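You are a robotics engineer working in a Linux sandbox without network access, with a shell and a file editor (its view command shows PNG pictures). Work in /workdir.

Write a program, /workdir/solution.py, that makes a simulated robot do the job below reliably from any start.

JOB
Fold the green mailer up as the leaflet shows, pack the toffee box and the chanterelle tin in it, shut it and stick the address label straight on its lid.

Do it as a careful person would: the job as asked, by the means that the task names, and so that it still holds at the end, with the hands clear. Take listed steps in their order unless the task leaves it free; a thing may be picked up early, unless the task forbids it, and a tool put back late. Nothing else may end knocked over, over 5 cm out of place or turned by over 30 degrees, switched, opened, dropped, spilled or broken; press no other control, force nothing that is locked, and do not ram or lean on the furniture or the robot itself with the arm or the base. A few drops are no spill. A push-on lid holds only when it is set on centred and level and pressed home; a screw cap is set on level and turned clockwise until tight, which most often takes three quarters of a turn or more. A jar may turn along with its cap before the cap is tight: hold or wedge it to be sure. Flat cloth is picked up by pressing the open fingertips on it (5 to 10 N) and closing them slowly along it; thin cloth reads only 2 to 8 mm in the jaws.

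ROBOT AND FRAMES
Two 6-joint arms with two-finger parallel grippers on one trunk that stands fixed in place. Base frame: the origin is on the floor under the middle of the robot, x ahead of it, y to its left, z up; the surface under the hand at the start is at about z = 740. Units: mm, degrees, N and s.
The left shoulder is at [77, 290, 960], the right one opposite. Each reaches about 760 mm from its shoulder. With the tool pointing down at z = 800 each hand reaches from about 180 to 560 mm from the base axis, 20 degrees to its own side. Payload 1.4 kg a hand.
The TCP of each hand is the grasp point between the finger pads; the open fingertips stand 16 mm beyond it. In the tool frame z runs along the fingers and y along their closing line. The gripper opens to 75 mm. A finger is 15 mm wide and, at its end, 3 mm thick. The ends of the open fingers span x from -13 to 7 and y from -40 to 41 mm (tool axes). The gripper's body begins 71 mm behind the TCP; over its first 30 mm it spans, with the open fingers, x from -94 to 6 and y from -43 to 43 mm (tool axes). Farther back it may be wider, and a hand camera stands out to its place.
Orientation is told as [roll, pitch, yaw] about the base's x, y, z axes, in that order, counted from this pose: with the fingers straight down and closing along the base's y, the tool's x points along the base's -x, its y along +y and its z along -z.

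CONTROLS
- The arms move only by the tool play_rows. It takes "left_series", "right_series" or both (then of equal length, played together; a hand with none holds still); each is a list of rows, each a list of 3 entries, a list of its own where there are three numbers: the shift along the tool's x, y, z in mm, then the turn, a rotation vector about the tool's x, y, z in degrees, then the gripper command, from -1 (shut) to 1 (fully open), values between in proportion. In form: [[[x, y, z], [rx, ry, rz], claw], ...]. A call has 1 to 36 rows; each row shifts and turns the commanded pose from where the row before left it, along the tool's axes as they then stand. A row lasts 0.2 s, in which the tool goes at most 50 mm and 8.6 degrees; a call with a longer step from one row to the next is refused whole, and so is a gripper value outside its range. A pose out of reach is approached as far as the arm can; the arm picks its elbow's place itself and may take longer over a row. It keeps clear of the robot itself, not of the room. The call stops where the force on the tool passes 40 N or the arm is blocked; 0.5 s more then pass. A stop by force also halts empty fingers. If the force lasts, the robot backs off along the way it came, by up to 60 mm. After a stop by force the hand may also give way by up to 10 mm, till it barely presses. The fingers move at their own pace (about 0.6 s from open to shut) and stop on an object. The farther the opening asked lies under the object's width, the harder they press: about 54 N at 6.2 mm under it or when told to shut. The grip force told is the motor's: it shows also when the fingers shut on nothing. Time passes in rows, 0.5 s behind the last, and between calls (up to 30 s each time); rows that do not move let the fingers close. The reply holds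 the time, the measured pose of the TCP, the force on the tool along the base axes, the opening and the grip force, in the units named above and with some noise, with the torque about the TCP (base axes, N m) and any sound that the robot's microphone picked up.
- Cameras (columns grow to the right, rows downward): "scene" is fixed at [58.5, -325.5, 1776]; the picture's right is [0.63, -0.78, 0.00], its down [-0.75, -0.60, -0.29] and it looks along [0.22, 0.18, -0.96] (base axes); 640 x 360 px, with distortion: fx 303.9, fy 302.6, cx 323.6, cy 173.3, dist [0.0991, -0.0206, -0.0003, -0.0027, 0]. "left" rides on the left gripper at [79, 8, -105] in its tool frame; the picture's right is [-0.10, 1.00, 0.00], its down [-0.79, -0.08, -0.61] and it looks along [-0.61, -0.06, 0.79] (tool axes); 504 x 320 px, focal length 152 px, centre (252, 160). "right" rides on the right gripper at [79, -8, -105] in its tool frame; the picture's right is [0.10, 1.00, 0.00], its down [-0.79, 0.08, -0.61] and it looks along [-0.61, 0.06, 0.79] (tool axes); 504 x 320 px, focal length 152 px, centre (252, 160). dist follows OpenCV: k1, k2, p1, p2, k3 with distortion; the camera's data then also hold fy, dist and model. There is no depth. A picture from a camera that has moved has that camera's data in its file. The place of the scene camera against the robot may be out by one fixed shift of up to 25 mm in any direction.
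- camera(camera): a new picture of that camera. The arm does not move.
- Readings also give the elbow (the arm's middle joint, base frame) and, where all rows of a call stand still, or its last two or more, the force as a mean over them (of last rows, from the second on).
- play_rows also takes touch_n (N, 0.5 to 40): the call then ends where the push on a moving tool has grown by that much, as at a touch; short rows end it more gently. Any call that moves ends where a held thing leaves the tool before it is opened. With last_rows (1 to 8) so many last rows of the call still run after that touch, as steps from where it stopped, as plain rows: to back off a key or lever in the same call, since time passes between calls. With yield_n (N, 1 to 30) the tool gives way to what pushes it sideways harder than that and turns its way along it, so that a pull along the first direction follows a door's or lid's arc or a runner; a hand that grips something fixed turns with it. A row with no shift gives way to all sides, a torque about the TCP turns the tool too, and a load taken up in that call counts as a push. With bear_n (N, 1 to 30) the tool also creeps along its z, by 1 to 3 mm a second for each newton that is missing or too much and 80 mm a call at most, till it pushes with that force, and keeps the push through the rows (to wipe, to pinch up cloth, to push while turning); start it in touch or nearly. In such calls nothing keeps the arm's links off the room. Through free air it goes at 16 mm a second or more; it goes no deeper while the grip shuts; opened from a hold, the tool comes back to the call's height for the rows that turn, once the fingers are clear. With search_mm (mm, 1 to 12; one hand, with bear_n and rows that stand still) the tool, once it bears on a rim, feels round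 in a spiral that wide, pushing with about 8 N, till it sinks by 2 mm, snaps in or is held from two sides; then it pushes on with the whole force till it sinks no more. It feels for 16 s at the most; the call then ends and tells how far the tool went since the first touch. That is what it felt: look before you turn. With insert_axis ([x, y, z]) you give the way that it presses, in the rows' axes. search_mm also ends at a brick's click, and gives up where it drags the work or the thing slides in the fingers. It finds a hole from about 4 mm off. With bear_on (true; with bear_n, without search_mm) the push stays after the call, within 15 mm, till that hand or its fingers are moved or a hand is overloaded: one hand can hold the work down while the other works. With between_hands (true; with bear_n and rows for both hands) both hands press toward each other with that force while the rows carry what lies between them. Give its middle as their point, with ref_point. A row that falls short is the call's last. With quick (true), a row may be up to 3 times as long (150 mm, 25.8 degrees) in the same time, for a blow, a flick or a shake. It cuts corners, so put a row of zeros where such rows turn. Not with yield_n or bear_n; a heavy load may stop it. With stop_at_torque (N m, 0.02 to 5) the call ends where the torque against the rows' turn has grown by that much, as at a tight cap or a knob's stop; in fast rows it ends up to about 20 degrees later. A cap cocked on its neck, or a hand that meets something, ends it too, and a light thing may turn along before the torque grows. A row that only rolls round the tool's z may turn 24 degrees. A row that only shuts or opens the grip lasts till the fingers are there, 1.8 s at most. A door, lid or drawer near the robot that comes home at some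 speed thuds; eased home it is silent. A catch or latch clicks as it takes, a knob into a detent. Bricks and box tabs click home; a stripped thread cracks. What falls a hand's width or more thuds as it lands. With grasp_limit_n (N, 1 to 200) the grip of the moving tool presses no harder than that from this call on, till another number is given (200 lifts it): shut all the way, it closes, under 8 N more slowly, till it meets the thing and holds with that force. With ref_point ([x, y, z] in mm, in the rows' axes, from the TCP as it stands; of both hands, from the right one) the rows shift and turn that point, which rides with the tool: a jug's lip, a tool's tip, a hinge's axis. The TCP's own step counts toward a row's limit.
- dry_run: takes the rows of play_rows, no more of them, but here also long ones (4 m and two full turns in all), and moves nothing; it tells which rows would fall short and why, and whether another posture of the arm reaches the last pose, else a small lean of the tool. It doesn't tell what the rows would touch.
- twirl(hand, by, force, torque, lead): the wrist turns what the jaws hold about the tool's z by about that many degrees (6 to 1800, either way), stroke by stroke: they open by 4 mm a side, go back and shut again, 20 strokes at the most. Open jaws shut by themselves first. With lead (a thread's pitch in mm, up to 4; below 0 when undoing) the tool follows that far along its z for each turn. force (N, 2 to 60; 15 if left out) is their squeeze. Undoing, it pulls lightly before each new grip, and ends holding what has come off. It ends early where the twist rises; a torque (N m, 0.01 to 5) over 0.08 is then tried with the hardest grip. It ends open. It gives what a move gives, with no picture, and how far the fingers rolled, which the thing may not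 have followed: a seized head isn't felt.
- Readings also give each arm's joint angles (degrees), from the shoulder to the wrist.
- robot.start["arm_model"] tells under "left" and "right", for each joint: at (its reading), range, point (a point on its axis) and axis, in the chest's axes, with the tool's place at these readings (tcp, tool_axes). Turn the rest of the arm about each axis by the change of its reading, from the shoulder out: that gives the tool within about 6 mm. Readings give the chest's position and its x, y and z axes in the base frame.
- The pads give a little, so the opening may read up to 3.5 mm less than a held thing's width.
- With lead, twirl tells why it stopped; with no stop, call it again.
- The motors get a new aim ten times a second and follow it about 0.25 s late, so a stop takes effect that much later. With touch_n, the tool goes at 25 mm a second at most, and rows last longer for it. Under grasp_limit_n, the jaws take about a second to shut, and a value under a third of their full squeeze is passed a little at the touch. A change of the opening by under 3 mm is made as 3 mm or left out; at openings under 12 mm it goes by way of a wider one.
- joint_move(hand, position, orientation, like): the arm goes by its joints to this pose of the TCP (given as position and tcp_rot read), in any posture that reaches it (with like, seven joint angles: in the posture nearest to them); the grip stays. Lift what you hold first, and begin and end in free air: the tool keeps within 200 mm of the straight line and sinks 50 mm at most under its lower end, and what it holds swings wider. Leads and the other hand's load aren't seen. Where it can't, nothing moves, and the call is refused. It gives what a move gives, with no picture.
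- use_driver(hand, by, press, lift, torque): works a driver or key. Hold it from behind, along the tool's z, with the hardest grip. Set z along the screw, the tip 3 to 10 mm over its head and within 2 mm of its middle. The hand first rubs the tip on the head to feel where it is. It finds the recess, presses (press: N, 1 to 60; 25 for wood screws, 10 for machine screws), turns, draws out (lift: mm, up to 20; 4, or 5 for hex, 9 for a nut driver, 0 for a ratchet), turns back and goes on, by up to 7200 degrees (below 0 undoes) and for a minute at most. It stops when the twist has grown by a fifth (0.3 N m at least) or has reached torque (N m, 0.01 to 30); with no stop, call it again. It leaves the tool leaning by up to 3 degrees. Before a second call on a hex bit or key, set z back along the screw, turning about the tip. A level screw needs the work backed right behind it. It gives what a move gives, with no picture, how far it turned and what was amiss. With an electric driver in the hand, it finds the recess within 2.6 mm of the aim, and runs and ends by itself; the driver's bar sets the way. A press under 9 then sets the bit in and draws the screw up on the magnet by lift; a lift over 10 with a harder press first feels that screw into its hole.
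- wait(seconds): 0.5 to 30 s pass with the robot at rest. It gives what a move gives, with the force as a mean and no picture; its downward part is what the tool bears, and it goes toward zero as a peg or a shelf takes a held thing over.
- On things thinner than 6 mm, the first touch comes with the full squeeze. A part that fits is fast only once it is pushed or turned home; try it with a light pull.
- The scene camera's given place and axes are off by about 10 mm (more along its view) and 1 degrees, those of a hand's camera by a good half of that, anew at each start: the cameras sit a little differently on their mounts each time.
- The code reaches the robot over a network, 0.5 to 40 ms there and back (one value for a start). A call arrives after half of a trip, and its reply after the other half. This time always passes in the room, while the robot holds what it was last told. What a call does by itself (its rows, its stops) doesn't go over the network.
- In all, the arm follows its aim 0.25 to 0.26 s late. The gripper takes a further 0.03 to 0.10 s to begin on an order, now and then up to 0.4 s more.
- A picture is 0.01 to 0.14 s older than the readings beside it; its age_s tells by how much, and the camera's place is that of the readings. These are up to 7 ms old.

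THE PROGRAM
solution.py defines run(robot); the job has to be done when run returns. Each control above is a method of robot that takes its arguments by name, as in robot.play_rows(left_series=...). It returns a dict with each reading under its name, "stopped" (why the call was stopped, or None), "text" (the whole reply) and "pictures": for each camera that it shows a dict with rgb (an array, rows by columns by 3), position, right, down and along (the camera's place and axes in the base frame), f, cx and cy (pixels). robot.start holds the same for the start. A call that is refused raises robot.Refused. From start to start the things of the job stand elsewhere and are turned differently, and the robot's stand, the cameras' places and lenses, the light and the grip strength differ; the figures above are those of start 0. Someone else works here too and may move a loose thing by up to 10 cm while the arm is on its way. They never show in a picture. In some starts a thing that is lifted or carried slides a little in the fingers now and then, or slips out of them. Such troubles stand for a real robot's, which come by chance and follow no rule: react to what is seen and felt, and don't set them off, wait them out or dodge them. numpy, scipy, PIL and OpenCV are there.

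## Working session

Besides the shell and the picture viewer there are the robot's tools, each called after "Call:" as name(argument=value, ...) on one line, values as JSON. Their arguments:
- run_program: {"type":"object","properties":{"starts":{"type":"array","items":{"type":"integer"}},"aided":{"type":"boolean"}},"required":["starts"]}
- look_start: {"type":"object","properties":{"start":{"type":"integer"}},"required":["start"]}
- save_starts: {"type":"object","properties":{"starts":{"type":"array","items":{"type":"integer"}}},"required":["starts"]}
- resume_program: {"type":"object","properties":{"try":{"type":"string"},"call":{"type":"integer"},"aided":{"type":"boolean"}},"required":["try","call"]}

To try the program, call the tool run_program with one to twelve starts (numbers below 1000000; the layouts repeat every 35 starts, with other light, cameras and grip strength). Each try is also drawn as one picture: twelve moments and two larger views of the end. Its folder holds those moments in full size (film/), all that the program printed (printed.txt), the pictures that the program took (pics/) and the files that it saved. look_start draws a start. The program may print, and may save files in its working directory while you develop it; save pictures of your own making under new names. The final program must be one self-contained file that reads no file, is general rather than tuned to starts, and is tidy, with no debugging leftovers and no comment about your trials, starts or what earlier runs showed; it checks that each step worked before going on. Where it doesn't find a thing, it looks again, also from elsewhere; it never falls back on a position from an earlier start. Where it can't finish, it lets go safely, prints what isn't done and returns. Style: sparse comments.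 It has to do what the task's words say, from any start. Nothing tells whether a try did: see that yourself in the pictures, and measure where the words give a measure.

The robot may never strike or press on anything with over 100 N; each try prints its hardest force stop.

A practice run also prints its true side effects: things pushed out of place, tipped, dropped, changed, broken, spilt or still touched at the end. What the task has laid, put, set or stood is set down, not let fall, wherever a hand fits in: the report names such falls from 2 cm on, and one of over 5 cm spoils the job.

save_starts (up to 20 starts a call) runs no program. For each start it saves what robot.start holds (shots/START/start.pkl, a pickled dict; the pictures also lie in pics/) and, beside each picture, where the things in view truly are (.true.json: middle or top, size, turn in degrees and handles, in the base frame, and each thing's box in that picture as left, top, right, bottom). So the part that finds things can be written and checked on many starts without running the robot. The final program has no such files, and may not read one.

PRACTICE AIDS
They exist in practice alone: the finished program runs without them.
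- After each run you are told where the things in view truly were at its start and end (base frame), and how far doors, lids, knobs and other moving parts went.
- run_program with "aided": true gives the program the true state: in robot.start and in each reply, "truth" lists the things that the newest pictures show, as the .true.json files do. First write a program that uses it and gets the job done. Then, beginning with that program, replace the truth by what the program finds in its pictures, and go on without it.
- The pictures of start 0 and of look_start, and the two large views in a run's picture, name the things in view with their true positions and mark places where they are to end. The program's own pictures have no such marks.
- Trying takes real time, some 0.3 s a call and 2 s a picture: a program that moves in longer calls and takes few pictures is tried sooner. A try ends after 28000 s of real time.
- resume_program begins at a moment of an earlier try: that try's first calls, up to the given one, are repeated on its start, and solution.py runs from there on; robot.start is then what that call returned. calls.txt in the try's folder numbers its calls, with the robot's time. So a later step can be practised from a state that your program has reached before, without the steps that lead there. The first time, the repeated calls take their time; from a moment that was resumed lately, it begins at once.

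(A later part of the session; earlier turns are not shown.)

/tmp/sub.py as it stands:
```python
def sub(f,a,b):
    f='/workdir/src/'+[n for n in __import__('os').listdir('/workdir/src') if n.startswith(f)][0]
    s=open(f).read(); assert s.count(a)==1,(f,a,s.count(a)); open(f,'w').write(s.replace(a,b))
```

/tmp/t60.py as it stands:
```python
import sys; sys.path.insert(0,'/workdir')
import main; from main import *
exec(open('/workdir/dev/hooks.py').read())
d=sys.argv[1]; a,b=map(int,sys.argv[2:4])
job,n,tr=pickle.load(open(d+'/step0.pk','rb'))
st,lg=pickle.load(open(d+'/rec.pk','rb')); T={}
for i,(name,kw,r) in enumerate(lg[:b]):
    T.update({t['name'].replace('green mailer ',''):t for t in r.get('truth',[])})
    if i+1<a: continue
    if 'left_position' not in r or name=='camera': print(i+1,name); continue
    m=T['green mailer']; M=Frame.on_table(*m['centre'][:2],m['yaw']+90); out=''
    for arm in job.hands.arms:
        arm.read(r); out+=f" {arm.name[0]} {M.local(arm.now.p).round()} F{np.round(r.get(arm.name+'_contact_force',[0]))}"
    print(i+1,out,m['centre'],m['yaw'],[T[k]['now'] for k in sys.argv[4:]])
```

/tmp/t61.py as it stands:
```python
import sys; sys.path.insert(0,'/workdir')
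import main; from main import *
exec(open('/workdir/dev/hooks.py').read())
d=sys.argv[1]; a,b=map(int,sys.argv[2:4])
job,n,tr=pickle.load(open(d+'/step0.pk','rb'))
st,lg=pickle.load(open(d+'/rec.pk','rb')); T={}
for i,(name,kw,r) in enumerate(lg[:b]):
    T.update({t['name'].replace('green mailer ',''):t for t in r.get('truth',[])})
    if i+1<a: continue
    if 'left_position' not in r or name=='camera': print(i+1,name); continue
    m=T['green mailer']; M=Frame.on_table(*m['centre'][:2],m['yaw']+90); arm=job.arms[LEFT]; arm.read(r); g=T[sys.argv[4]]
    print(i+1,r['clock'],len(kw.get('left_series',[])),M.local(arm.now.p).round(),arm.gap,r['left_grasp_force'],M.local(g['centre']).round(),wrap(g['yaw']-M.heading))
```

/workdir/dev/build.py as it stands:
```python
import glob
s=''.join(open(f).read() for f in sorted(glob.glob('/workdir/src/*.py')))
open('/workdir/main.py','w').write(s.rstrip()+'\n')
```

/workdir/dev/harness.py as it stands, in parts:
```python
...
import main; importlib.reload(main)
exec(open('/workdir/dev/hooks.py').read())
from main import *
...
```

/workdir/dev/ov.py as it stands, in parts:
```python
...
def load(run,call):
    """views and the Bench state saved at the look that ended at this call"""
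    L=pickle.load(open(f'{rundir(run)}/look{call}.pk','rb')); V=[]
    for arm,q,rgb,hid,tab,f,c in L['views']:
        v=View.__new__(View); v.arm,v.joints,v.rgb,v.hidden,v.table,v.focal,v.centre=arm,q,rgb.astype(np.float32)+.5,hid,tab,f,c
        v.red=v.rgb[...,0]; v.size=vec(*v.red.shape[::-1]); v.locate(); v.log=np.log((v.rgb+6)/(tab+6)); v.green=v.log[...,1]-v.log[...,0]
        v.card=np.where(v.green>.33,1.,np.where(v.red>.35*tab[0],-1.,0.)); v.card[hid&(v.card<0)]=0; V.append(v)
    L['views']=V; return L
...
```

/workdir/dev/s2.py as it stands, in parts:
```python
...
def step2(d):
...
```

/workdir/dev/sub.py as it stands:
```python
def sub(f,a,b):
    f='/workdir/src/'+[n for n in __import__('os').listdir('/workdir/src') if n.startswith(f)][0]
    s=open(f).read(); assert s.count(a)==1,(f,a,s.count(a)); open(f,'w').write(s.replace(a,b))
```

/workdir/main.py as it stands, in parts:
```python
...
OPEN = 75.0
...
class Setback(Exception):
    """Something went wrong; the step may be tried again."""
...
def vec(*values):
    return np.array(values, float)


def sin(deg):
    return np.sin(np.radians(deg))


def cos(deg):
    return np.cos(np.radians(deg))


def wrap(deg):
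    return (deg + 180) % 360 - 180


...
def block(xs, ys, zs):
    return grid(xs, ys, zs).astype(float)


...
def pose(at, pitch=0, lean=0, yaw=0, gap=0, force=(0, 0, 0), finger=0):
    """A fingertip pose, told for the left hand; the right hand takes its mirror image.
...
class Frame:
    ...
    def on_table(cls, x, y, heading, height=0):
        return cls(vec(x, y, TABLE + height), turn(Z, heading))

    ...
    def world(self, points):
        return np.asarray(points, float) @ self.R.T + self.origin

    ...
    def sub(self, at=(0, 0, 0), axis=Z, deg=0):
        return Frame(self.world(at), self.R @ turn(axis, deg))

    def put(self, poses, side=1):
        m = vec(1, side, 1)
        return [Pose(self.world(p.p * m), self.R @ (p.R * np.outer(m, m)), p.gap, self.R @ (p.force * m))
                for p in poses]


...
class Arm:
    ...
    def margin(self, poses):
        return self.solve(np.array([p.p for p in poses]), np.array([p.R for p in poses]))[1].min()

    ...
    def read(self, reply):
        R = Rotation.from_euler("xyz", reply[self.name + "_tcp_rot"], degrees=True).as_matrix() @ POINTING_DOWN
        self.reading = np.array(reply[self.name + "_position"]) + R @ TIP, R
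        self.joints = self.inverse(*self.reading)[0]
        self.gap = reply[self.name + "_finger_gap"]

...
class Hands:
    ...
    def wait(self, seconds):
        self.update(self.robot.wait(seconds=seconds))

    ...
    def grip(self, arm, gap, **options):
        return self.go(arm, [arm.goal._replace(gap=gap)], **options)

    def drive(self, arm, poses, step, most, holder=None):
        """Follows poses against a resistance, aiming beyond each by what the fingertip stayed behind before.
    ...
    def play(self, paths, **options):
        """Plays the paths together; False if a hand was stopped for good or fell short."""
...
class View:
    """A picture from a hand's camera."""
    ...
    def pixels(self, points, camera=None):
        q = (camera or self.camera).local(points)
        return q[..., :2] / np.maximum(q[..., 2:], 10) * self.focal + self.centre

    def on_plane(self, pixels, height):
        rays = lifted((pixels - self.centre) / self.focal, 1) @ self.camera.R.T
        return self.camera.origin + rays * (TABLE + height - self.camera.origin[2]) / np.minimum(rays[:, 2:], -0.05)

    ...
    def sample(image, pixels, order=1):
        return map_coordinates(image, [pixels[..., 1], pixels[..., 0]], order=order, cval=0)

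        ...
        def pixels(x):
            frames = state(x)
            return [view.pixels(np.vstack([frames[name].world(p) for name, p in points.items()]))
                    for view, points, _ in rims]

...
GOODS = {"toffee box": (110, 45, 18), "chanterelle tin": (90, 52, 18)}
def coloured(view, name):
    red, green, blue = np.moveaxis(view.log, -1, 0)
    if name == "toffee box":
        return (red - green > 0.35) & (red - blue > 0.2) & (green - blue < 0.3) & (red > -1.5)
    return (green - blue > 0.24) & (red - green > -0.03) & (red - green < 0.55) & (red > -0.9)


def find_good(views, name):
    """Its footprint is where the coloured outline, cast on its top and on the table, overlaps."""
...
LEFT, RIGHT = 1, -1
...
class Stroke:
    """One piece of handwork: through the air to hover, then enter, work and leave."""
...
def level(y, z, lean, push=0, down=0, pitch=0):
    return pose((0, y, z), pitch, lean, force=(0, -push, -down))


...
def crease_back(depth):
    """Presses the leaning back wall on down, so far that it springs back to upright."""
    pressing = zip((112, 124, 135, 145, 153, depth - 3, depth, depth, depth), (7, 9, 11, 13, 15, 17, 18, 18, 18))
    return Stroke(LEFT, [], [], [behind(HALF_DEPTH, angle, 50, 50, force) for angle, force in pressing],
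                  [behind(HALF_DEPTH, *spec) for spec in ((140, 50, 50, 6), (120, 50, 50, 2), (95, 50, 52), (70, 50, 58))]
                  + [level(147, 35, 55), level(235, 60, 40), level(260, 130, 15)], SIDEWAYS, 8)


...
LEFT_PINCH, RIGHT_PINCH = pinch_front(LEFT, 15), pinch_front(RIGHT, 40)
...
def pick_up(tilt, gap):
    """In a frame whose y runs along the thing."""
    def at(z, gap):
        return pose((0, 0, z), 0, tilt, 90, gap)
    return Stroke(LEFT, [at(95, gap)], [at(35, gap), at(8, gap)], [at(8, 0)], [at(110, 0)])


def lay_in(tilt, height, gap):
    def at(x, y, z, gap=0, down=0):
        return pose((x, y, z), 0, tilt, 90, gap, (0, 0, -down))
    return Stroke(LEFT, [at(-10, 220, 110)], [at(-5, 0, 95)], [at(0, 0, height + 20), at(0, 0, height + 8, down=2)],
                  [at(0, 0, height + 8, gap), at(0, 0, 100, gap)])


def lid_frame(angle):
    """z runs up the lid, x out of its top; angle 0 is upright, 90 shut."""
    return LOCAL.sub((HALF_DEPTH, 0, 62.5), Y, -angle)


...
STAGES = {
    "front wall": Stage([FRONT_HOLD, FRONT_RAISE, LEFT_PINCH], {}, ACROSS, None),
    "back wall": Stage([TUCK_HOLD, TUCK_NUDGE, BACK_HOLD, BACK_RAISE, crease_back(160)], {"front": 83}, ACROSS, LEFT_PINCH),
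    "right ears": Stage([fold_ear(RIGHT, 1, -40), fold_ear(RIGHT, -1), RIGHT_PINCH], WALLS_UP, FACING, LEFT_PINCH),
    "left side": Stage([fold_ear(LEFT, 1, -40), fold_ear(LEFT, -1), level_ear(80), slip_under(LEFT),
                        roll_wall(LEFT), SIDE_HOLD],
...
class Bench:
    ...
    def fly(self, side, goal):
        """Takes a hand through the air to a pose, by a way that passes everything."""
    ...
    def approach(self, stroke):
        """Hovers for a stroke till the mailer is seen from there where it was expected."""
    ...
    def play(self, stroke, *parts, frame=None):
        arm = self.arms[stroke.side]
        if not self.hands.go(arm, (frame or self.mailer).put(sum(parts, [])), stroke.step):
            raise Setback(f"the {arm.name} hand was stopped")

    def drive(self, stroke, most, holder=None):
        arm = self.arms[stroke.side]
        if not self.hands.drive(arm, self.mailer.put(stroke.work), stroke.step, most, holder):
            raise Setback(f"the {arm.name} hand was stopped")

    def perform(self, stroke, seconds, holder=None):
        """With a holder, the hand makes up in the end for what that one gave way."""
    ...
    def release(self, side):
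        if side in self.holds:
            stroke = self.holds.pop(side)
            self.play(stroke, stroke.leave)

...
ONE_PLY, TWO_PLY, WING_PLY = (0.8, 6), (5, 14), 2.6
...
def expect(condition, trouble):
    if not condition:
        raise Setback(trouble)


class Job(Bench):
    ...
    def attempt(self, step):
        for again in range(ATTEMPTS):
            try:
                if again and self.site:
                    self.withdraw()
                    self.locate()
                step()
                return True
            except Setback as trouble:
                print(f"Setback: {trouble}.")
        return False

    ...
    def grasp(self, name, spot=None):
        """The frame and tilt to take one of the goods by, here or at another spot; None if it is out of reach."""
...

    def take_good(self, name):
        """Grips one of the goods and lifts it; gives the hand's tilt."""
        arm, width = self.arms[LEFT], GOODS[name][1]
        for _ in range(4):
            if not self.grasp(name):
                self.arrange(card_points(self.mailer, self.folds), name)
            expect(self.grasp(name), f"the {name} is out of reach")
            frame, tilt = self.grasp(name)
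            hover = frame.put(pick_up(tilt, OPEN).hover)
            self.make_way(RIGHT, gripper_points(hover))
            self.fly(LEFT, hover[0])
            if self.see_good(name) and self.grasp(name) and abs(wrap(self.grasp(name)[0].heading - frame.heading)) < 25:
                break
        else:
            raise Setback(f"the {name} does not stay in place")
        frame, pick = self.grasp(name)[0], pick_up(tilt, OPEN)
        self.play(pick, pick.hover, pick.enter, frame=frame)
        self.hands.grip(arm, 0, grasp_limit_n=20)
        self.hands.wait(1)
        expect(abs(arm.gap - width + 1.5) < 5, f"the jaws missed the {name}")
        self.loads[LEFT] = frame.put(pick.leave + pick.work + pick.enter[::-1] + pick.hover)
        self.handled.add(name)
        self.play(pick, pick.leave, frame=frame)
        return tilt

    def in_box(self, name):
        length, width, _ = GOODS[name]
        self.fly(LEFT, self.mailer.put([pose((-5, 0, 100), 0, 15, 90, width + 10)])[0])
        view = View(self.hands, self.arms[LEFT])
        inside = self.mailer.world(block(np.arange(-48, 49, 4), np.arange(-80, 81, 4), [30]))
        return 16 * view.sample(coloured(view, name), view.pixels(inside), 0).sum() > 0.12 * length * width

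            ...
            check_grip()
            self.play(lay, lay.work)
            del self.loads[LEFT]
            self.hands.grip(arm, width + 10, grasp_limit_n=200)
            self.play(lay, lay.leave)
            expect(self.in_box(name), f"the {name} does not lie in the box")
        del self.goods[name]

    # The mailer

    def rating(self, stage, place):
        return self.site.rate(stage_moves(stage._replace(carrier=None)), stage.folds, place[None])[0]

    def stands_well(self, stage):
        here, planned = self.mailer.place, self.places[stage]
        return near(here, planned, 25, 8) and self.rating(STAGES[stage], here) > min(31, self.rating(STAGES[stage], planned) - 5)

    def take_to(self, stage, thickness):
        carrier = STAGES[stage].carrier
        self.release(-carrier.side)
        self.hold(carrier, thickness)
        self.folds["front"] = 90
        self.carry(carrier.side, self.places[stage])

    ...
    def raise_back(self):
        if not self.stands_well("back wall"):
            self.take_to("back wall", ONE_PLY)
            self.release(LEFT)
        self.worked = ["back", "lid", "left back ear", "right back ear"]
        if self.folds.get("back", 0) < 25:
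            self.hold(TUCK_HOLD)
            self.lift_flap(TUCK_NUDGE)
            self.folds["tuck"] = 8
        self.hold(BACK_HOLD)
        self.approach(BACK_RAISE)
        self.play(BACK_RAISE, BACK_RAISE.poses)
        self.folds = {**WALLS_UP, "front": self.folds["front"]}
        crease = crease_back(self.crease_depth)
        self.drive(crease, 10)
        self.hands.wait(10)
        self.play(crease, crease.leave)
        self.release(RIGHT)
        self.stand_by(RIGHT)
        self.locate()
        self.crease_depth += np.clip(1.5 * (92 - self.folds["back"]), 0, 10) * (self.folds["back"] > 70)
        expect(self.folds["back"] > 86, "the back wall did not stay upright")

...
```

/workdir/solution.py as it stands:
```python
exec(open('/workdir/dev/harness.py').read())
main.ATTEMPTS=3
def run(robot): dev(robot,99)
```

```bash
cd /workdir; sed -n 1,304p src/b_vision.py; python3 /tmp/t61.py runs/108_start135 243 372 'chanterelle tin' | grep -v camera | awk '{k=$0; sub(/.*\] [0-9.-]+ [0-9.-]+ /,"",k); if(k!=p) print; p=k}' | head -20; ls runs/108_start135/pics | sed -n 1,400p | tr '\n' ' ' | sed 's/[0-9]*_[a-z]*.json //g' | cut -c 900-1500
```

```text
# -------------------------------------------------------------- the mailer
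# Its frame: origin under the middle of the floor, x toward the lid, y to the left.

HALF_DEPTH, HALF_WIDTH, WALL, RIDGE = 56.5, 93, 61, 89.5
LID_DEPTH, LID_HALF_WIDTH, LID_HEIGHT = 110.5, 82.5, 64
TUCK_HINGE, TUCK = 228, 52


def mailer_panels():
    """name: (parent, point on the hinge, hinge axis, outline in the flat blank)"""
    def both(half):
        return half + [(x, -y) for x, y in half[::-1]]

    panels = {
        "floor": (None, None, None, both([(-56.5, 93), (56.5, 93)])),
        "front": ("floor", (-56.5, 0), Y, both([(-117.5, 90), (-56.5, 90)])),
        "back": ("floor", (56.5, 0), -Y, both([(56.5, 90), (117.5, 90)])),
        "lid": ("back", (117.5, 0), -Y, both([(117.5, 82.5), (228, 82.5)])),
        "tuck": ("lid", (228, 0), -Y, both([(228, 78), (262, 78), (271, 75.5), (277.5, 69), (280, 60)])),
    }
    ear = [(59, 90), (59, 140.5), (99.5, 140.5), (114.5, 115.5), (114.5, 90)]
    wing = [(119.5, 82.5), (122.5, 96), (129.5, 108), (144, 122.5), (163, 133), (201.5, 133), (218.5, 82.5)]
    for hand, s in (("left ", 1), ("right ", -1)):
        for name, parent, hinge, outline in (
                ("front ear", "front", 90, [(-x, y) for x, y in ear]),
                ("back ear", "back", 90, ear),
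                ("wing", "lid", 82.5, wing),
                ("outer", "floor", 93, [(-57, 93), (57, 93), (57, 154), (-57, 154)]),
                ("ridge", hand + "outer", 154, [(-53.5, 154), (53.5, 154), (53.5, 161), (-53.5, 161)]),
                ("inner", hand + "ridge", 161, [(-53.5, 161), (53.5, 161), (51.5, 220.5), (-51.5, 220.5)])):
            panels[hand + name] = (parent, (0, s * hinge), s * X, [(x, s * y) for x, y in outline])
    return panels


PANELS = mailer_panels()


def lifted(points, z):
    return np.c_[points, np.broadcast_to(z, len(points))].astype(float)


def border(outline, spacing=6):
    """Points along an outline, and its direction at each."""
    corners = np.array(outline, float)
    points, directions = [], []
    for a, b in zip(corners, np.roll(corners, -1, 0)):
        n = max(1, int(norm(b - a) / spacing))
        points.append(a + (b - a) * ((np.arange(n) + 0.5) / n)[:, None])
        directions.append(np.tile((b - a) / norm(b - a), (n, 1)))
    return np.vstack(points), np.vstack(directions)


def interior(outline, spacing=24):
    corners = np.array(outline, np.float32)
    points = grid(*[np.linspace(a + 3, b - 3, int((b - a) / spacing) + 1) for a, b in zip(corners.min(0), corners.max(0))])
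    return points[[cv2.pointPolygonTest(corners, tuple(map(float, p)), False) > 0 for p in points]]


BORDERS = {name: border(panel[3]) for name, panel in PANELS.items()}
INTERIORS = {name: interior(panel[3]) for name, panel in PANELS.items()}
SLABS = {name: np.vstack([lifted(panel[3], z) for z in (-1.5, 1.5)]) for name, panel in PANELS.items()}


def panel_frames(frame, folds):
    frames = {"floor": frame.sub((0, 0, 1.5))}
    for name, (parent, hinge, axis, _) in list(PANELS.items())[1:]:
        frames[name] = frames[parent]
        if folds.get(name):
            R, point = turn(axis, folds[name]), vec(*hinge, 0)
            frames[name] = Frame(frames[parent].world(point - R @ point), frames[parent].R @ R)
    return frames


def card_points(frame, folds, rim=True):
    return np.vstack([f.world(lifted(BORDERS[name][0][::2] if rim else INTERIORS[name], 0))
                      for name, f in panel_frames(frame, folds).items()])


# ------------------------------------------------------------------ vision

class View:
    """A picture from a hand's camera."""

    def __init__(self, hands, arm):
        picture = hands.robot.camera(camera=arm.name)["pictures"][arm.name]
        told = camera_frame(picture)
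        R = told.R @ arm.seat.R.T
        self.arm, self.joints = arm, arm.inverse(told.origin - R @ arm.seat.origin, R)[0]
        self.focal, self.centre = picture["f"], vec(picture["cx"], picture["cy"]) - 0.5
        self.rgb = cv2.GaussianBlur(picture["rgb"].astype(np.float32), (0, 0), 0.7)
        self.red = self.rgb[..., 0]
        self.size = vec(*self.red.shape[::-1])
        self.locate()
        self.hidden = cv2.dilate(self.paint(arm.hull()[:6] + hands.other(arm).hull()), np.ones((5, 5), np.uint8)) > 0
        # Colours are told against the table's, which takes out the light and the camera's cast.
        seen = self.rgb[~self.hidden & (self.paint([block([200, 620], [-450, 450], [TABLE])]) > 0)]
        if arm.table is not None:
            ratio = np.log((seen + 6) / (arm.table + 6))
            seen = seen[(np.ptp(ratio, axis=1) < 0.1) & (ratio[:, 0] > -0.5)]
        self.table = np.median(seen[seen[:, 0] >= np.percentile(seen[:, 0], 70)], axis=0) if len(seen) > 500 else arm.table
        arm.table = self.table if arm.table is None else arm.table
        self.log = np.log((self.rgb + 6) / (self.table + 6))
        self.green = self.log[..., 1] - self.log[..., 0]
        self.card = np.where(self.green > 0.33, 1.0, np.where(self.red > 0.35 * self.table[0], -1.0, 0.0))
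        self.card[self.hidden & (self.card < 0)] = 0

    def locate(self):
        hand = self.arm.true_pose(self.joints)
        seat, mount = self.arm.seat, self.arm.mount
        self.in_hand = Frame(seat.origin + mount[:3], turn(mount[3:]) @ seat.R)
        self.camera = Frame(hand.p + hand.R @ self.in_hand.origin, hand.R @ self.in_hand.R)

    def pixels(self, points, camera=None):
        q = (camera or self.camera).local(points)
        return q[..., :2] / np.maximum(q[..., 2:], 10) * self.focal + self.centre

    def on_plane(self, pixels, height):
        rays = lifted((pixels - self.centre) / self.focal, 1) @ self.camera.R.T
        return self.camera.origin + rays * (TABLE + height - self.camera.origin[2]) / np.minimum(rays[:, 2:], -0.05)

    @staticmethod
    def sample(image, pixels, order=1):
        return map_coordinates(image, [pixels[..., 1], pixels[..., 0]], order=order, cval=0)

    def paint(self, parts, scale=1):
        """Mask of convex parts, each given by its corners."""
        mask = np.zeros((self.size[::-1] * scale).astype(int), np.uint8)
        for part in parts:
            if self.camera.local(part)[:, 2].max() > 20:
                corners = np.clip((self.pixels(part) + 0.5) * scale - 0.5, -9000, 9000) * 16
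                cv2.fillConvexPoly(mask, cv2.convexHull(corners.astype(np.int32)), 1, shift=4)
        return mask

    def overlap(self, frame, folds):
        mask = self.paint([f.world(SLABS[name]) for name, f in panel_frames(frame, folds).items()])
        return self.card[mask > 0].sum()

    def silhouette(self, frames):
        """Points of the card's rim that stand against the background, with their normals in the picture."""
        mask = self.paint([f.world(SLABS[name]) for name, f in frames.items()], 2)
        points, normals = {}, [np.zeros((0, 2))]
        for name, (along, direction) in BORDERS.items():
            under, over, onward = (self.pixels(frames[name].world(lifted(p, z)))
                                   for p, z in ((along, -1.5), (along, 1.5), (along + direction, 1.5)))
            n = (onward - over)[:, ::-1] * (1, -1) / (norm(onward - over)[:, None] + 1e-9)
            n *= np.sign(((over - over.mean(0)) * n).sum(1))[:, None]
            upper = ((over - under) * n).sum(1) > 0
            q = np.where(upper[:, None], over, under)
            good = (q > 3).all(1) & (q < self.size - 4).all(1) & (self.sample(self.hidden, q, 0) == 0)
            for distance in (-2.5, 1.2, 2.5, 4):
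                good &= (self.sample(mask, (q + n * distance + 0.25) * 2) > 0) == (distance < 0)
            if good.any():
                points[name] = lifted(along, np.where(upper, 1.5, -1.5))[good]
                normals.append(n[good])
        return points, np.vstack(normals)

    def agrees(self, frames):
        """For each point of the card's rim, whether there is green inside it and none outside."""
        points, normals = self.silhouette(frames)
        q = self.pixels(np.vstack([np.zeros((0, 3))] + [frames[name].world(p) for name, p in points.items()]))
        return (self.sample(self.green, q - 3 * normals) > 0.33) & (self.sample(self.green, q + 3 * normals) < 0.33)

    def whiteness(self, label):
        """The share of a label's place that is white, as far as it is in sight."""
        q = self.pixels(label.world(block(np.arange(-25, 50, 5), np.arange(-30, 31, 5), [0])))
        white = self.sample(self.red, q)[self.sample(~self.hidden, q, 0) > 0] > 0.55 * self.table[0]
        return white.sum() / max(len(white), 1)

    def edges(self, q, normals, reach, label=False):
        """How far along its normal the edge lies from each point, and whether one is there."""
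        t = np.arange(-reach - 3, reach + 3.01, 0.5)
        line = q[:, None] + normals[:, None] * t[None, :, None]
        red = self.sample(self.red, line) / self.table[0]
        if label:
            inside, red = red[:, 2:-10] > 0.55, -red
        else:
            green = self.sample(self.green, line)
            inside = (green[:, 1:-11] > 0.33) & (green[:, 11:-1] < 0.3) & (red[:, 11:-1] > 0.42)
        rise, t = (red[:, 8:-4] - red[:, 4:-8]) * inside, t[6:-6]
        best = (np.minimum(rise, 0.33) * np.exp(-0.5 * (t / reach) ** 2) + rise * 0.02).argmax(1)
        weight = np.maximum(red[:, 7:-5] - red[:, 5:-7], 0) ** 2 * (np.abs(t - t[best][:, None]) <= 2)
        return (weight * t).sum(1) / (weight.sum(1) + 1e-9), rise[np.arange(len(q)), best] > 0.11


def fit_edges(match, start, spread, reaches):
    """Robust fit of a model to edges. match(x, reach) gives a projection function and the edges it met."""
    x, spread = np.array(start, float), np.array(spread, float)
    for reach in reaches:
        project, distance, found = match(x, reach)
        if found.sum() < 8:
            return x, 0, 0
        here = project(x)
        J = np.array([(project(x + step) - here) / 0.05 for step in np.eye(len(x)) * 0.05]).T
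        change = np.zeros(len(x))
        for i in range(8):
            error = distance - J @ change
            weight = found / (1 + (error / max(0.6, reach * 0.7 ** (i + 1))) ** 2)
            change = np.linalg.solve(J.T @ (J * weight[:, None]) + np.diag(4 / spread ** 2),
                                     J.T @ (weight * distance) - 4 * (x - start) / spread ** 2)
        x += change
    close = (found > 0) & (np.abs(error) < 1.5)
    return x, close.sum(), close.mean()


def card_matcher(views, state):
    """For fit_edges; state(x) gives the frames of the mailer's panels."""
    def match(x, reach):
        frames = state(x)
        rims = [(view, *view.silhouette(frames)) for view in views]
        rims = [rim for rim in rims if rim[1]]

        def pixels(x):
            frames = state(x)
            return [view.pixels(np.vstack([frames[name].world(p) for name, p in points.items()]))
                    for view, points, _ in rims]

        def project(x):
            return np.concatenate([(q * rim[2]).sum(1) for q, rim in zip(pixels(x), rims)])

        met = [view.edges(q, normals, reach) for q, (view, _, normals) in zip(pixels(x), rims)]
        distance, found = np.hstack(met) if met else np.zeros((2, 0))
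        return project, distance + 0.3, found
    return match


def search(maps, points, weights, xs, ys, headings):
    """The place, out of those given, where a pattern of weighted points best fits the views' maps."""
    places, best = lifted(grid(xs, ys), 0), (-np.inf, None)
    for heading in headings:
        placed = points @ turn(Z, heading).T + places[:, None]
        score = sum(view.sample(image, view.pixels(placed), 0) @ weights for view, image in maps)
        best = max(best, (score.max(), (*places[score.argmax(), :2], heading)))
    return np.array(best[1], float)


def search_near(maps, points, weights, near, shift, spin, steps):
    offsets = np.linspace(-1, 1, steps)
    return search(maps, points, weights, near[0] + shift * offsets, near[1] + shift * offsets,
                  near[2] + spin * offsets[::2])


def find_card(views, folds, near=None):
    points = card_points(BASE, folds, rim=False)
    pattern = [(view, view.card) for view in views], points, np.ones(len(points))
    if near is None:
        near = search(*pattern, np.arange(240, 700, 20), np.arange(-300, 400, 20), range(-180, 180, 10))
    else:
        near = search_near(*pattern, near, 120, 40, 21)
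    return search_near(*pattern, near, 20, 8, 13)


def fit_card(views, place, folds):
    """Place and fold angles from the edges, with the number and share of rim points that agree."""
    names = [name for name in folds if name.split()[-1] not in ("ridge", "inner")]

    def angles(x):
        return {**folds, **dict(zip(names, x[3:]))}

    match = card_matcher(views, lambda x: panel_frames(Frame.on_table(*x[:3]), angles(x)))
    x, count, _ = fit_edges(match, [*place, *(folds[name] for name in names)],
                            [12, 12, 5] + [7] * len(names), (12, 9, 6, 4, 3, 2))
    agree = np.concatenate([view.agrees(panel_frames(Frame.on_table(*x[:3]), angles(x))) for view in views])
    return x[:3], angles(x), count, agree.sum() / max(len(agree), 1)


def scan_fold(views, frame, folds, name, angles):
    """The angle of one fold that best covers the green; the expected one where the views cannot tell."""
    def score(angle):
        cover = sum(view.overlap(frame, {**folds, name: angle}) for view in views)
        return cover - 1.5 * min(abs(angle - folds[name]), 40)
    return max([folds[name], *angles], key=score)


GOODS = {"toffee box": (110, 45, 18), "chanterelle tin": (90, 52, 18)}


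def coloured(view, name):
    red, green, blue = np.moveaxis(view.log, -1, 0)
    if name == "toffee box":
        return (red - green > 0.35) & (red - blue > 0.2) & (green - blue < 0.3) & (red > -1.5)
    return (green - blue > 0.24) & (red - green > -0.03) & (red - green < 0.55) & (red > -0.9)


def find_good(views, name):
    """Its footprint is where the coloured outline, cast on its top and on the table, overlaps."""
    length, width, height = GOODS[name]
    best = (28, None)
    for view in views:
        mask = cv2.morphologyEx(coloured(view, name).astype(np.uint8), cv2.MORPH_CLOSE, np.ones((5, 5)))
        for contour in cv2.findContours(mask, cv2.RETR_EXTERNAL, cv2.CHAIN_APPROX_NONE)[0]:
            rim = contour[:, 0].astype(float)
            if len(rim) < 30 or (rim < 1).any() or (rim > view.size - 2).any():
                continue
            hull = cv2.convexHull(contour)[:, 0].astype(float)
            area, shape = cv2.intersectConvexConvex(*(view.on_plane(hull, z)[:, :2].astype(np.float32) for z in (0, height)))
            if area < 0.6 * length * width:
                continue
            (x, y), (a, b), angle = cv2.minAreaRect(shape)
            error = abs(max(a, b) - length) + abs(min(a, b) - width) + norm(view.camera.origin - (x, y, TABLE)) / 40
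            error += 5 * view.sample(view.hidden, rim, 0).any()
            if error < best[0] and 170 < x < 800 and -350 < y < 750:
                best = error, Frame.on_table(x, y, angle + 90 * (b > a))
    return best[1]

244 533.1 7 [-76. 215. 170.] 74.7 0.0 [-10.  65.  57.] -90.0
257 552.7 0 [-78. 216. 170.] 74.7 0.1 [-10.  60.  55.] -90.0
264 569.4 24 [ 14.  27. 152.] 57.0 0.5 [-9. 59. 55.] -90.0
265 575.9 0 [ 14.  27. 152.] 57.0 0.0 [-10.  59.  55.] -90.0
266 579.2 14 [ 29.  61. 244.] 59.9 0.0 [-9. 59. 55.] -90.0
271 587.5 1 [ 58. 129. 112.] 59.6 0.0 [-10.  59.  55.] -90.0
272 588.3 1 [ 56. 128. 112.] 59.6 0.0 [-9. 59. 55.] -90.0
277 592.4 2 [ 35.  92. 107.] 59.9 0.0 [-11.  49.  52.] -90.0
278 593.3 2 [ 37.  82. 105.] 51.8 0.8 [-11.  42.  50.] -90.0
279 594.0 1 [ 35.  75. 105.] 42.9 0.4 [-12.  42.  50.] -90.0
280 594.7 1 [ 26.  71. 102.] 24.1 0.3 [-11.  43.  50.] -90.0
281 595.9 1 [ 33.  71. 104.] 3.7 50.4 [-13.  42.  50.] -89.0
282 599.4 0 [ 35.  70. 104.] 3.7 50.2 [-12.  42.  50.] -90.0
283 602.0 0 [ 34.  72. 104.] 3.7 50.0 [-13.  38.  30.] -90.0
284 603.5 0 [ 35.  71. 104.] 3.7 49.8 [-12.  39.  30.] -90.0
287 607.7 0 [ 35.  73. 104.] 3.7 50.2 [-13.  37.  30.] -90.0
288 608.4 0 [ 35.  74. 104.] 3.7 50.0 [-13.  38.  30.] -90.0
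289 609.1 0 [ 36.  73. 104.] 3.7 49.9 [-12.  38.  30.] -90.0
290 609.9 0 [ 36.  73. 104.] 3.7 50.2 [-13.  38.  30.] -90.0
291 610.6 0 [ 37.  73. 104.] 3.7 50.0 [-12.  38.  30.] -90.0
ng 258_left.png 260_left.png 267_left.png 268_right.png 277_left.png 278_right.png 280_left.png 282_left.png 283_right.png 285_left.png 286_right.png 290_left.png 291_right.png 293_left.png 294_right.png 297_left.png 299_left.png 301_left.png 307_left.png 324_right.png 345_left.png 346_right.png 347_left.png 348_right.png 351_left.png 352_right.png 355_right.png 374_left.png 375_right.png 377_left.png 378_right.png 381_right.png 387_right.png 389_right.png 394_right.png 395_right.png 403_left.png 404_right.png 407_left.png 408_right.png 411_left.png 412_right.png 
```

```bash
cd /workdir; cat > /tmp/v1.py <<'E'
import sys,pickle,numpy as np,cv2
def pics(d,ns):
    st,lg=pickle.load(open(d+'/rec.pk','rb')); return [list(lg[n-1][2]['pictures'].values())[0]['rgb'] for n in ns]
a=pics('runs/108_start135',[222,243,240,241])
cv2.imwrite('/tmp/v.png',np.vstack([np.hstack(a[:2]),np.hstack(a[2:])])[...,::-1])
E
python3 /tmp/v1.py; sed -n '/== 8/,/## 9/p' runs/099_start38/log.txt | grep -v " off \|look" | cut -c1-200
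```

```text
== 8 pack the toffee box
 [200] good tof True [461. 355. 153.] err [-1.  6.] 1
  > 204 ['stopped in row 9 (left hand): the held thing left the tool; the commanded pose is now the measured one']
!! [205] Setback: the toffee box slipped out.
 [217] good tof True [459. 356. 154.] err [-1.  7.] 1
## 8 ok @231 87s [386. -63. -14.] fr89 ba89 li-35 tu9 lfe90 lbe90 lo90 lr90 li90 rfe90 rbe90 ro90 rr89 ri90  tof[-4. -1. 12.]-91 cha[-137.  375.    9.]-98
== 9 pack the chanterelle tin
 [233] good cha True [341. 338.  69.] err [-3.  4.] 1
  > 237 ['stopped in row 8 (left hand): the held thing left the tool; the commanded pose is now the measured one']
!! [238] Setback: the chanterelle tin slipped out.
 [250] good cha True [338. 341.  67.] err [-2.  4.] 2
## 9 ok @264 93s [386. -63. -14.] fr89 ba89 li-35 tu9 lfe90 lbe90 lo90 lr90 li90 rfe90 rbe90 ro90 rr89 ri90  tof[-4. -1. 12.]-91 cha[-6. -0. 30.]89
```

View /tmp/v.png

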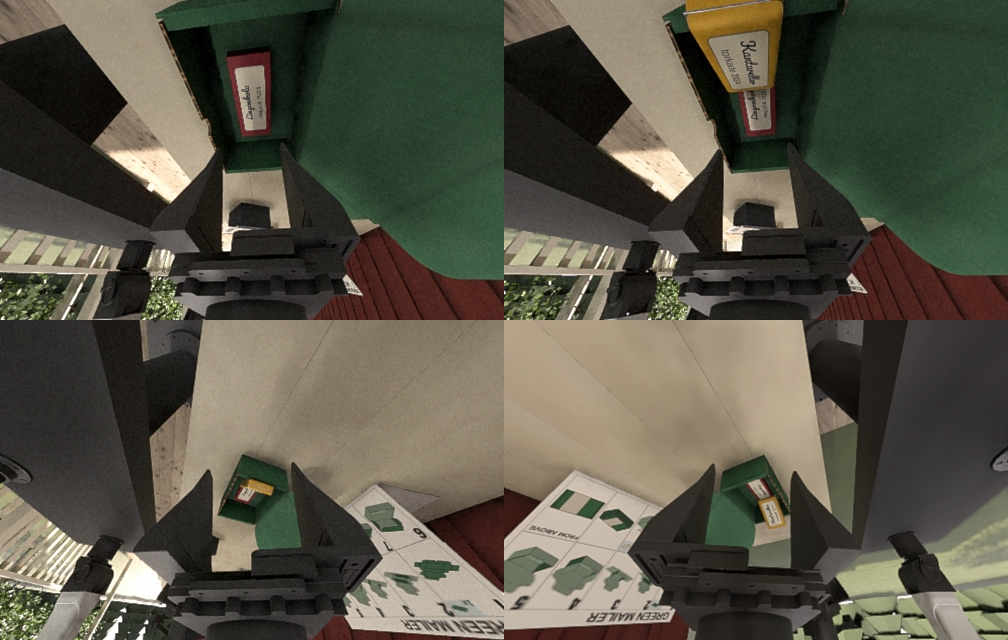

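```bash
cd /workdir; cat > /tmp/e.py <<'E'
exec(open('/tmp/sub.py').read())
sub('b','''def find_good(views, name):
    """Its footprint is where the coloured outline, cast on its top and on the table, overlaps."""''','''def find_good(views, name, ground=0):
    """Its footprint is where the coloured outline, cast on its top and on what it lies on, overlaps."""''')
sub('b','''            area, shape = cv2.intersectConvexConvex(*(view.on_plane(hull, z)[:, :2].astype(np.float32) for z in (0, height)))
''','''            casts = [view.on_plane(hull, ground + z)[:, :2].astype(np.float32) for z in (0, height)]
            area, shape = cv2.intersectConvexConvex(*casts)
''')
sub('b','Frame.on_table(x, y, angle + 90 * (b > a))','Frame.on_table(x, y, angle + 90 * (b > a), ground)')
sub('c','''def lid_frame(angle):''','''TIP_IN = Stroke(LEFT, [level(165, 120, 20)], [level(155, 70, 20)], [level(70, 70, 20)], [level(70, 125, 20)], step=6)


def lid_frame(angle):''')
s=open('src/f_job.py').read()
a=s.index('    def in_box(self, name):'); b=s.index('    # The mailer\n')
s=s[:a]+'''    def look_in(self, name):
        """A view into the box; whether one of the goods shows inside it, and whether on its left wall."""
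        def area(ys, z):
            spots = self.mailer.world(block(np.arange(-48, 49, 4), ys, [z]))
            return 16 * view.sample(coloured(view, name), view.pixels(spots), 0).sum()

        length, width, _ = GOODS[name]
        self.fly(LEFT, self.mailer.put([pose((-5, 20, 100), 0, 15, 90, width + 10)])[0])
        view = View(self.hands, self.arms[LEFT])
        return view, area(np.arange(-80, 81, 4), 30) > 0.12 * length * width, area((90, 94), 68) > 60

    def set_down(self, lay):
        self.play(lay, lay.work)
        self.loads.pop(LEFT, None)
        self.hands.grip(self.arms[LEFT], lay.leave[0].gap, grasp_limit_n=200)
        self.play(lay, lay.leave)

    def resettle(self, name, height):
        """Puts right one of the goods that has slipped out over the box; False if it is not there."""
        view, inside, leaning = self.look_in(name)
        if leaning:
            self.perform(TIP_IN, 1)
            view, inside, _ = self.look_in(name)
        lying = inside and find_good([view], name, height)
        if lying and abs(sin(lying.heading - self.mailer.heading)) > cos(30):
            gap = GOODS[name][1] + 12
            self.grip_good(pick_up(15, gap), lying.sub(deg=90 * np.sign(wrap(self.mailer.heading - lying.heading))))
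            self.set_down(lay_in(15, height, gap))
        return inside

    def pack(self, name):
        arm, width = self.arms[LEFT], GOODS[name][1]
        height = 3 + sum(size[2] for other, size in GOODS.items() if other not in self.goods)

        def check_grip():
            if arm.gap < width - 8:
                del self.loads[LEFT]
                raise Setback(f"the {name} slipped out")

        if LEFT in self.holds or not self.stands_well("packing"):
            self.take_to("packing", TWO_PLY)
            self.release(LEFT)
        if not (name in self.handled and self.resettle(name, height)):
            lay = lay_in(self.take_good(name), height, width + 10)
            check_grip()
            self.approach(lay)
            check_grip()
            self.play(lay, lay.hover, lay.enter)
            check_grip()
            self.play(lay, lay.work[:1])
            check_grip()
            self.set_down(lay)
        _, inside, leaning = self.look_in(name)
        expect(inside and not leaning, f"the {name} does not lie in the box")
        del self.goods[name]

'''+s[b:]
open('src/f_job.py','w').write(s)
sub('f','''        frame, pick = self.grasp(name)[0], pick_up(tilt, OPEN)
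        self.play(pick, pick.hover, pick.enter, frame=frame)
        self.hands.grip(arm, 0, grasp_limit_n=20)
        self.hands.wait(1)
''','''        frame, pick = self.grasp(name)[0], pick_up(tilt, OPEN)
        self.grip_good(pick, frame)
''')
sub('f','''    def take_good(self, name):''','''    def grip_good(self, pick, frame):
        self.play(pick, pick.hover, pick.enter, frame=frame)
        self.hands.grip(self.arms[LEFT], 0, grasp_limit_n=20)
        self.hands.wait(1)

    def take_good(self, name):''')
sub('e','''        if not self.hands.drive(arm, self.mailer.put(stroke.work), stroke.step, most, holder):
''','''        if not self.hands.drive(arm, self.mailer.put(stroke.work), stroke.step, most, holder):
            self.play(stroke, [p for p in stroke.leave if not p.force.any()] or stroke.hover)
''')
sub('f','''        if not self.stands_well("back wall"):
''','''        if not self.stands_well("back wall") and self.arms[LEFT].margin(self.mailer.put(LEFT_PINCH.poses)) > 2:
''')
E
python3 /tmp/e.py; python3 dev/build.py; python3 -c "import main"; grep '^##' runs/108_start135/log.txt | cut -c1-30; grep '^##' runs/108_start140/log.txt | cut -c1-30
cat > /tmp/c3.py <<'E'
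import sys; sys.path.insert(0,'/workdir')
import main; from main import *
exec(open('/workdir/dev/hooks.py').read())
job=pickle.load(open('runs/108_start140/step2.pk','rb'))[0]
for pl in ((362,-50,95),(365,-70,97),(365,-111,97)):
    M=Frame.on_table(*pl); print(pl,job.rating(STAGES['back wall'],vec(*pl)),job.arms[LEFT].margin(M.put(LEFT_PINCH.poses)),job.arms[RIGHT].margin(M.put(RIGHT_PINCH.poses)),[round(job.arms[k.side].margin(M.put(k.poses))) for k in STAGES['back wall'].strokes])
E
python3 /tmp/c3.py
printf "exec(open('/workdir/dev/harness.py').read())\nmain.ATTEMPTS=3\ndef run(robot): dev(robot,9,(108,8,135))\n" > solution.py
```

```text
## 0 ok @27 134s [368. -82.  -
## 1 ok @42 72s [368. -82.  -7
## 2 ok @79 202s [387. -66.  9
## 3 ok @114 164s [387. -67.  
## 4 ok @134 137s [405. -30.  
## 5 ok @155 131s [412. -40. -
## 6 ok @180 219s [410. -44. -
## 7 ok @205 164s [390.  20.  
## 8 ok @222 52s [390.  19.   
## 9 ok @243 59s [390.  19.   
## 10 ok @306 304s [396. -19. 
## 11 ok @333 113s [389. -29. 
## 12 ok @349 120s [389. -29. 
## 13 ok @368 70s [389. -29.  
## 0 ok @27 210s [315. -50.   
## 1 ok @43 71s [315. -50.   2
## 2 ok @96 247s [368. -51. 10
## 3 FAIL @145 165s [ 371. -10
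(362, -50, 95) 40.0 20.076704262421202 -48.18847628622764 [53, 37, 49, 27, 35]
(365, -70, 97) 32.97919516365906 9.246816117361902 -51.02427525011437 [51, 34, 47, 29, 37]
(365, -111, 97) 32.97919516365906 -8.366779836783394 -54.3820425331062 [49, 28, 46, 32, 38]
```

Call:
resume_program(try="runs/108_start135", call=222, aided=true)

```text
start 135: the program ran to its end; ended at 560 s after 37 calls; force stops 0; side effects: none; picture: runs/109_start135/film.png
truly, at the start (base frame, mm): green mailer middle [368.0, -82.0, 741.0], turned -97.0 degrees; toffee box middle [546.0, 130.0, 749.0], turned 142.0 degrees; green mailer inside top [372.0, -83.0, 743.0], turned -97.0 degrees; chanterelle tin middle [299.0, 189.0, 749.0], turned 34.0 degrees; address label middle [309.0, -405.0, 815.0], turned -121.0 degrees; green mailer right outer wall middle [354.0, -206.0, 741.0], turned to -0.0 degrees (shut 90.0, open 0.0); green mailer right wall top middle [350.0, -239.0, 741.0], turned to 0.0 degrees (shut 90.0, open 0.0); green mailer right inner wall middle [346.0, -272.0, 741.0], turned to 0.0 degrees (shut 90.0, open 0.0); green mailer right front ear middle [270.0, -187.0, 741.0], turned to -0.0 degrees (shut 90.0, open 0.0); green mailer right back ear middle [440.0, -206.0, 741.0], turned to 0.0 degrees (shut 90.0, open 0.0); green mailer left front ear middle [296.0, 42.0, 741.0], turned to -0.0 degrees (shut 90.0, open 0.0); green mailer front wall middle [282.0, -72.0, 741.0], turned to 0.0 degrees (shut 90.0, open 0.0); label feeder middle [331.0, -418.0, 777.0], turned -121.0 degrees; green mailer back wall middle [454.0, -92.0, 741.0], turned to -0.0 degrees (shut 90.0, open 0.0); green mailer left outer wall middle [382.0, 41.0, 741.0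], turned to -0.0 degrees (shut 90.0, open 0.0); green mailer left wall top middle [386.0, 74.0, 741.0], turned to 0.0 degrees (shut 90.0, open 0.0)
truly, at the end (base frame, mm): green mailer middle [390.0, 19.0, 741.0], turned -89.0 degrees; toffee box middle [386.0, 18.0, 752.0], turned 91.0 degrees; green mailer inside top [394.0, 20.0, 743.0], turned -89.0 degrees; chanterelle tin middle [387.0, 24.0, 770.0], turned -89.0 degrees; address label middle [309.0, -405.0, 815.0], turned -121.0 degrees; green mailer left wall top middle [388.0, 110.0, 802.0], turned to 90.9 degrees (shut 90.0, open 0.0); green mailer lid middle [480.0, 21.0, 847.0], turned to -35.5 degrees (shut 90.0, open 0.0); green mailer front wall middle [333.0, 19.0, 772.0], turned to 89.2 degrees (shut 90.0, open 0.0); green mailer left inner wall middle [388.0, 106.0, 772.0], turned to 88.5 degrees (shut 90.0, open 0.0); green mailer back wall middle [447.0, 20.0, 772.0], turned to 89.1 degrees (shut 90.0, open 0.0); green mailer left outer wall middle [388.0, 113.0, 772.0], turned to 89.5 degrees (shut 90.0, open 0.0); green mailer left lid wing middle [478.0, 125.0, 847.0], turned to 0.1 degrees (shut 90.0, open 0.0); green mailer right wall top middle [391.0, -71.0, 802.0], turned to 92.2 degrees (shut 90.0, open 0.0); green mailer right inner wall middle [391.0, -67.0, 772.0], turned to 87.1 degrees (shut 90.0, open 0.0); green mailer right front ear middle [359.0, -71.0, 771.0], turned to 89.5 degrees (shut 90.0, open 0.0); green mailer right outer wall middle [391.0, -74.0, 772.0], turned to 89.5 degrees (shut 90.0, open 0.0)
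truly, parts that move: green mailer right outer wall turns from 90 (shut) to 0 (open) degrees: -0 at the start, -0.1 to 90.4 on the way, 89.5 at the end; green mailer right wall top turns from 90 (shut) to 0 (open) degrees: 0 at the start, 0 to 92.4 on the way, 92.2 at the end; green mailer right inner wall turns from 90 (shut) to 0 (open) degrees: 0 at the start, 0 to 107.4 on the way, 87.1 at the end; green mailer right front ear turns from 90 (shut) to 0 (open) degrees: -0 at the start, -12.7 to 135.9 on the way, 89.5 at the end; green mailer right back ear turns from 90 (shut) to 0 (open) degrees: 0 at the start, -73.3 to 141.7 on the way, 89.5 at the end; green mailer left front ear turns from 90 (shut) to 0 (open) degrees: -0 at the start, -12.7 to 137.1 on the way, 89.5 at the end; green mailer front wall turns from 90 (shut) to 0 (open) degrees: 0 at the start, 0 to 141 on the way, 89.2 at the end; green mailer back wall turns from 90 (shut) to 0 (open) degrees: -0 at the start, -0 to 159.4 on the way, 89.1 at the end
9 ok 259
```

```bash
cd /workdir; cut -c1-110 runs/109_start135/log.txt; sed -i "s#d+'/step0.pk'#(d+'/step0.pk' if os.path.exists(d+'/step0.pk') else glob.glob(d+'/step*.pk')[0])#" /tmp/t61.py /tmp/t60.py; python3 /tmp/t61.py runs/109_start135 20 40 'chanterelle tin' | grep -v camera; printf "exec(open('/workdir/dev/harness.py').read())\nmain.ATTEMPTS=3\ndef run(robot): dev(robot,3,(108,2,140))\n" > solution.py
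```

```text
== 9 pack the chanterelle tin
 [224] good cha True [314. 337.  34.] err [-11.   0.] 0
 [231] look True [381.  22.   2.] d [-1.  0.  0.] err [-9.  3.  1.] [(228, 0.63), (81, 0.28)] fr90/89 ba87/89 
  > 232 ['stopped in row 16 (left hand): the held thing left the tool; the commanded pose is now the measured 
!! [233] Setback: the chanterelle tin slipped out.
 [241] look True [381.  25.   1.] d [-0.  3. -0.] err [-9.  6.  0.] [(287, 0.66), (288, 0.66), (124, 0.23), (1
 [246] look True [380.  24.   1.] d [-0. -2. -0.] err [-10.   5.   0.] [(262, 0.71), (128, 0.32)] fr90/89 ba86
 [255] l  off [-1.2  0.5 -1.1] F [ 0.  0. -2.] felt [-3.  2.  1.] gap 51.4
 [256] l  off [-0.8  0.9 -1.1] F [ 0.  0. -2.] felt [-2.  1.  2.] gap 64.4
## 9 ok @259 117s [390.  19.   1.] fr89 ba89 li-36 tu9 lfe90 lbe90 lo90 lr91 li88 rfe90 rbe90 ro90 rr92 ri87  
20 529.2 6 [-15.  27.  98.] 61.8 0.2 [-9. 70. 59.] -90.0
22 533.1 16 [-10. 171. 122.] 0.0 35.6 [-9. 70. 59.] -90.0
25 539.1 25 [-10.  73.  70.] 0.0 35.3 [-11.  33.  59.] -95.0
26 540.6 0 [-10.  73.  70.] 0.0 35.6 [-11.  33.  59.] -95.0
27 543.2 10 [-10.  74. 124.] 0.0 35.2 [-11.  38.  30.] -91.0
28 549.2 27 [-13.  24.  99.] 61.4 0.1 [-11.  38.  30.] -91.0
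30 552.0 11 [-18.  39.  28.] 64.4 0.0 [-11.  38.  30.] -91.0
31 553.5 1 [-18.  39.  28.] 51.4 18.7 [-10.  39.  30.] -91.0
32 555.0 0 [-18.  39.  28.] 51.4 18.5 [-10.  39.  30.] -91.0
33 556.7 6 [-11.   5.  28.] 51.4 18.8 [-3.  5. 30.] -90.0
34 557.6 1 [-10.   6.  28.] 64.4 0.0 [-3.  5. 30.] -90.0
35 559.5 7 [-9.  4. 99.] 64.4 0.1 [-3.  5. 30.] -90.0
36 560.5 2 [-14.  25.  99.] 61.4 0.0 [-3.  5. 30.] -90.0
```

```bash
cd /workdir; cat > /tmp/e.py <<'E'
exec(open('/tmp/sub.py').read())
sub('f','except Setback as trouble:','except (Setback, ValueError, self.hands.robot.Refused) as trouble:')
E
python3 /tmp/e.py; python3 dev/build.py; python3 -m pyflakes main.py 2>&1 | head; python3 - <<'E'
import re,collections
s=open('/workdir/main.py').read()
names=set(re.findall(r'def (\w+)',s))|set(re.findall(r'\b([A-Z][A-Z_]{2,})\b',s))
print([n for n in names if len(re.findall(r'\b'+n+r'\b',s))<2], max(map(len,s.split('\n'))), s.count('\n'), 'open(' in s, 'truth' in s)
E
cp main.py solution.py; rm -rf /tmp/src_110; cp -r src /tmp/src_110; cp main.py /tmp/main_110.py
```

```text
python3.13: No module named pyflakes
['MORPH_CLOSE', 'INTER_CUBIC', 'MORPH_OPEN', 'CHAIN_APPROX_NONE', 'RETR_EXTERNAL'] 135 2096 False False
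```

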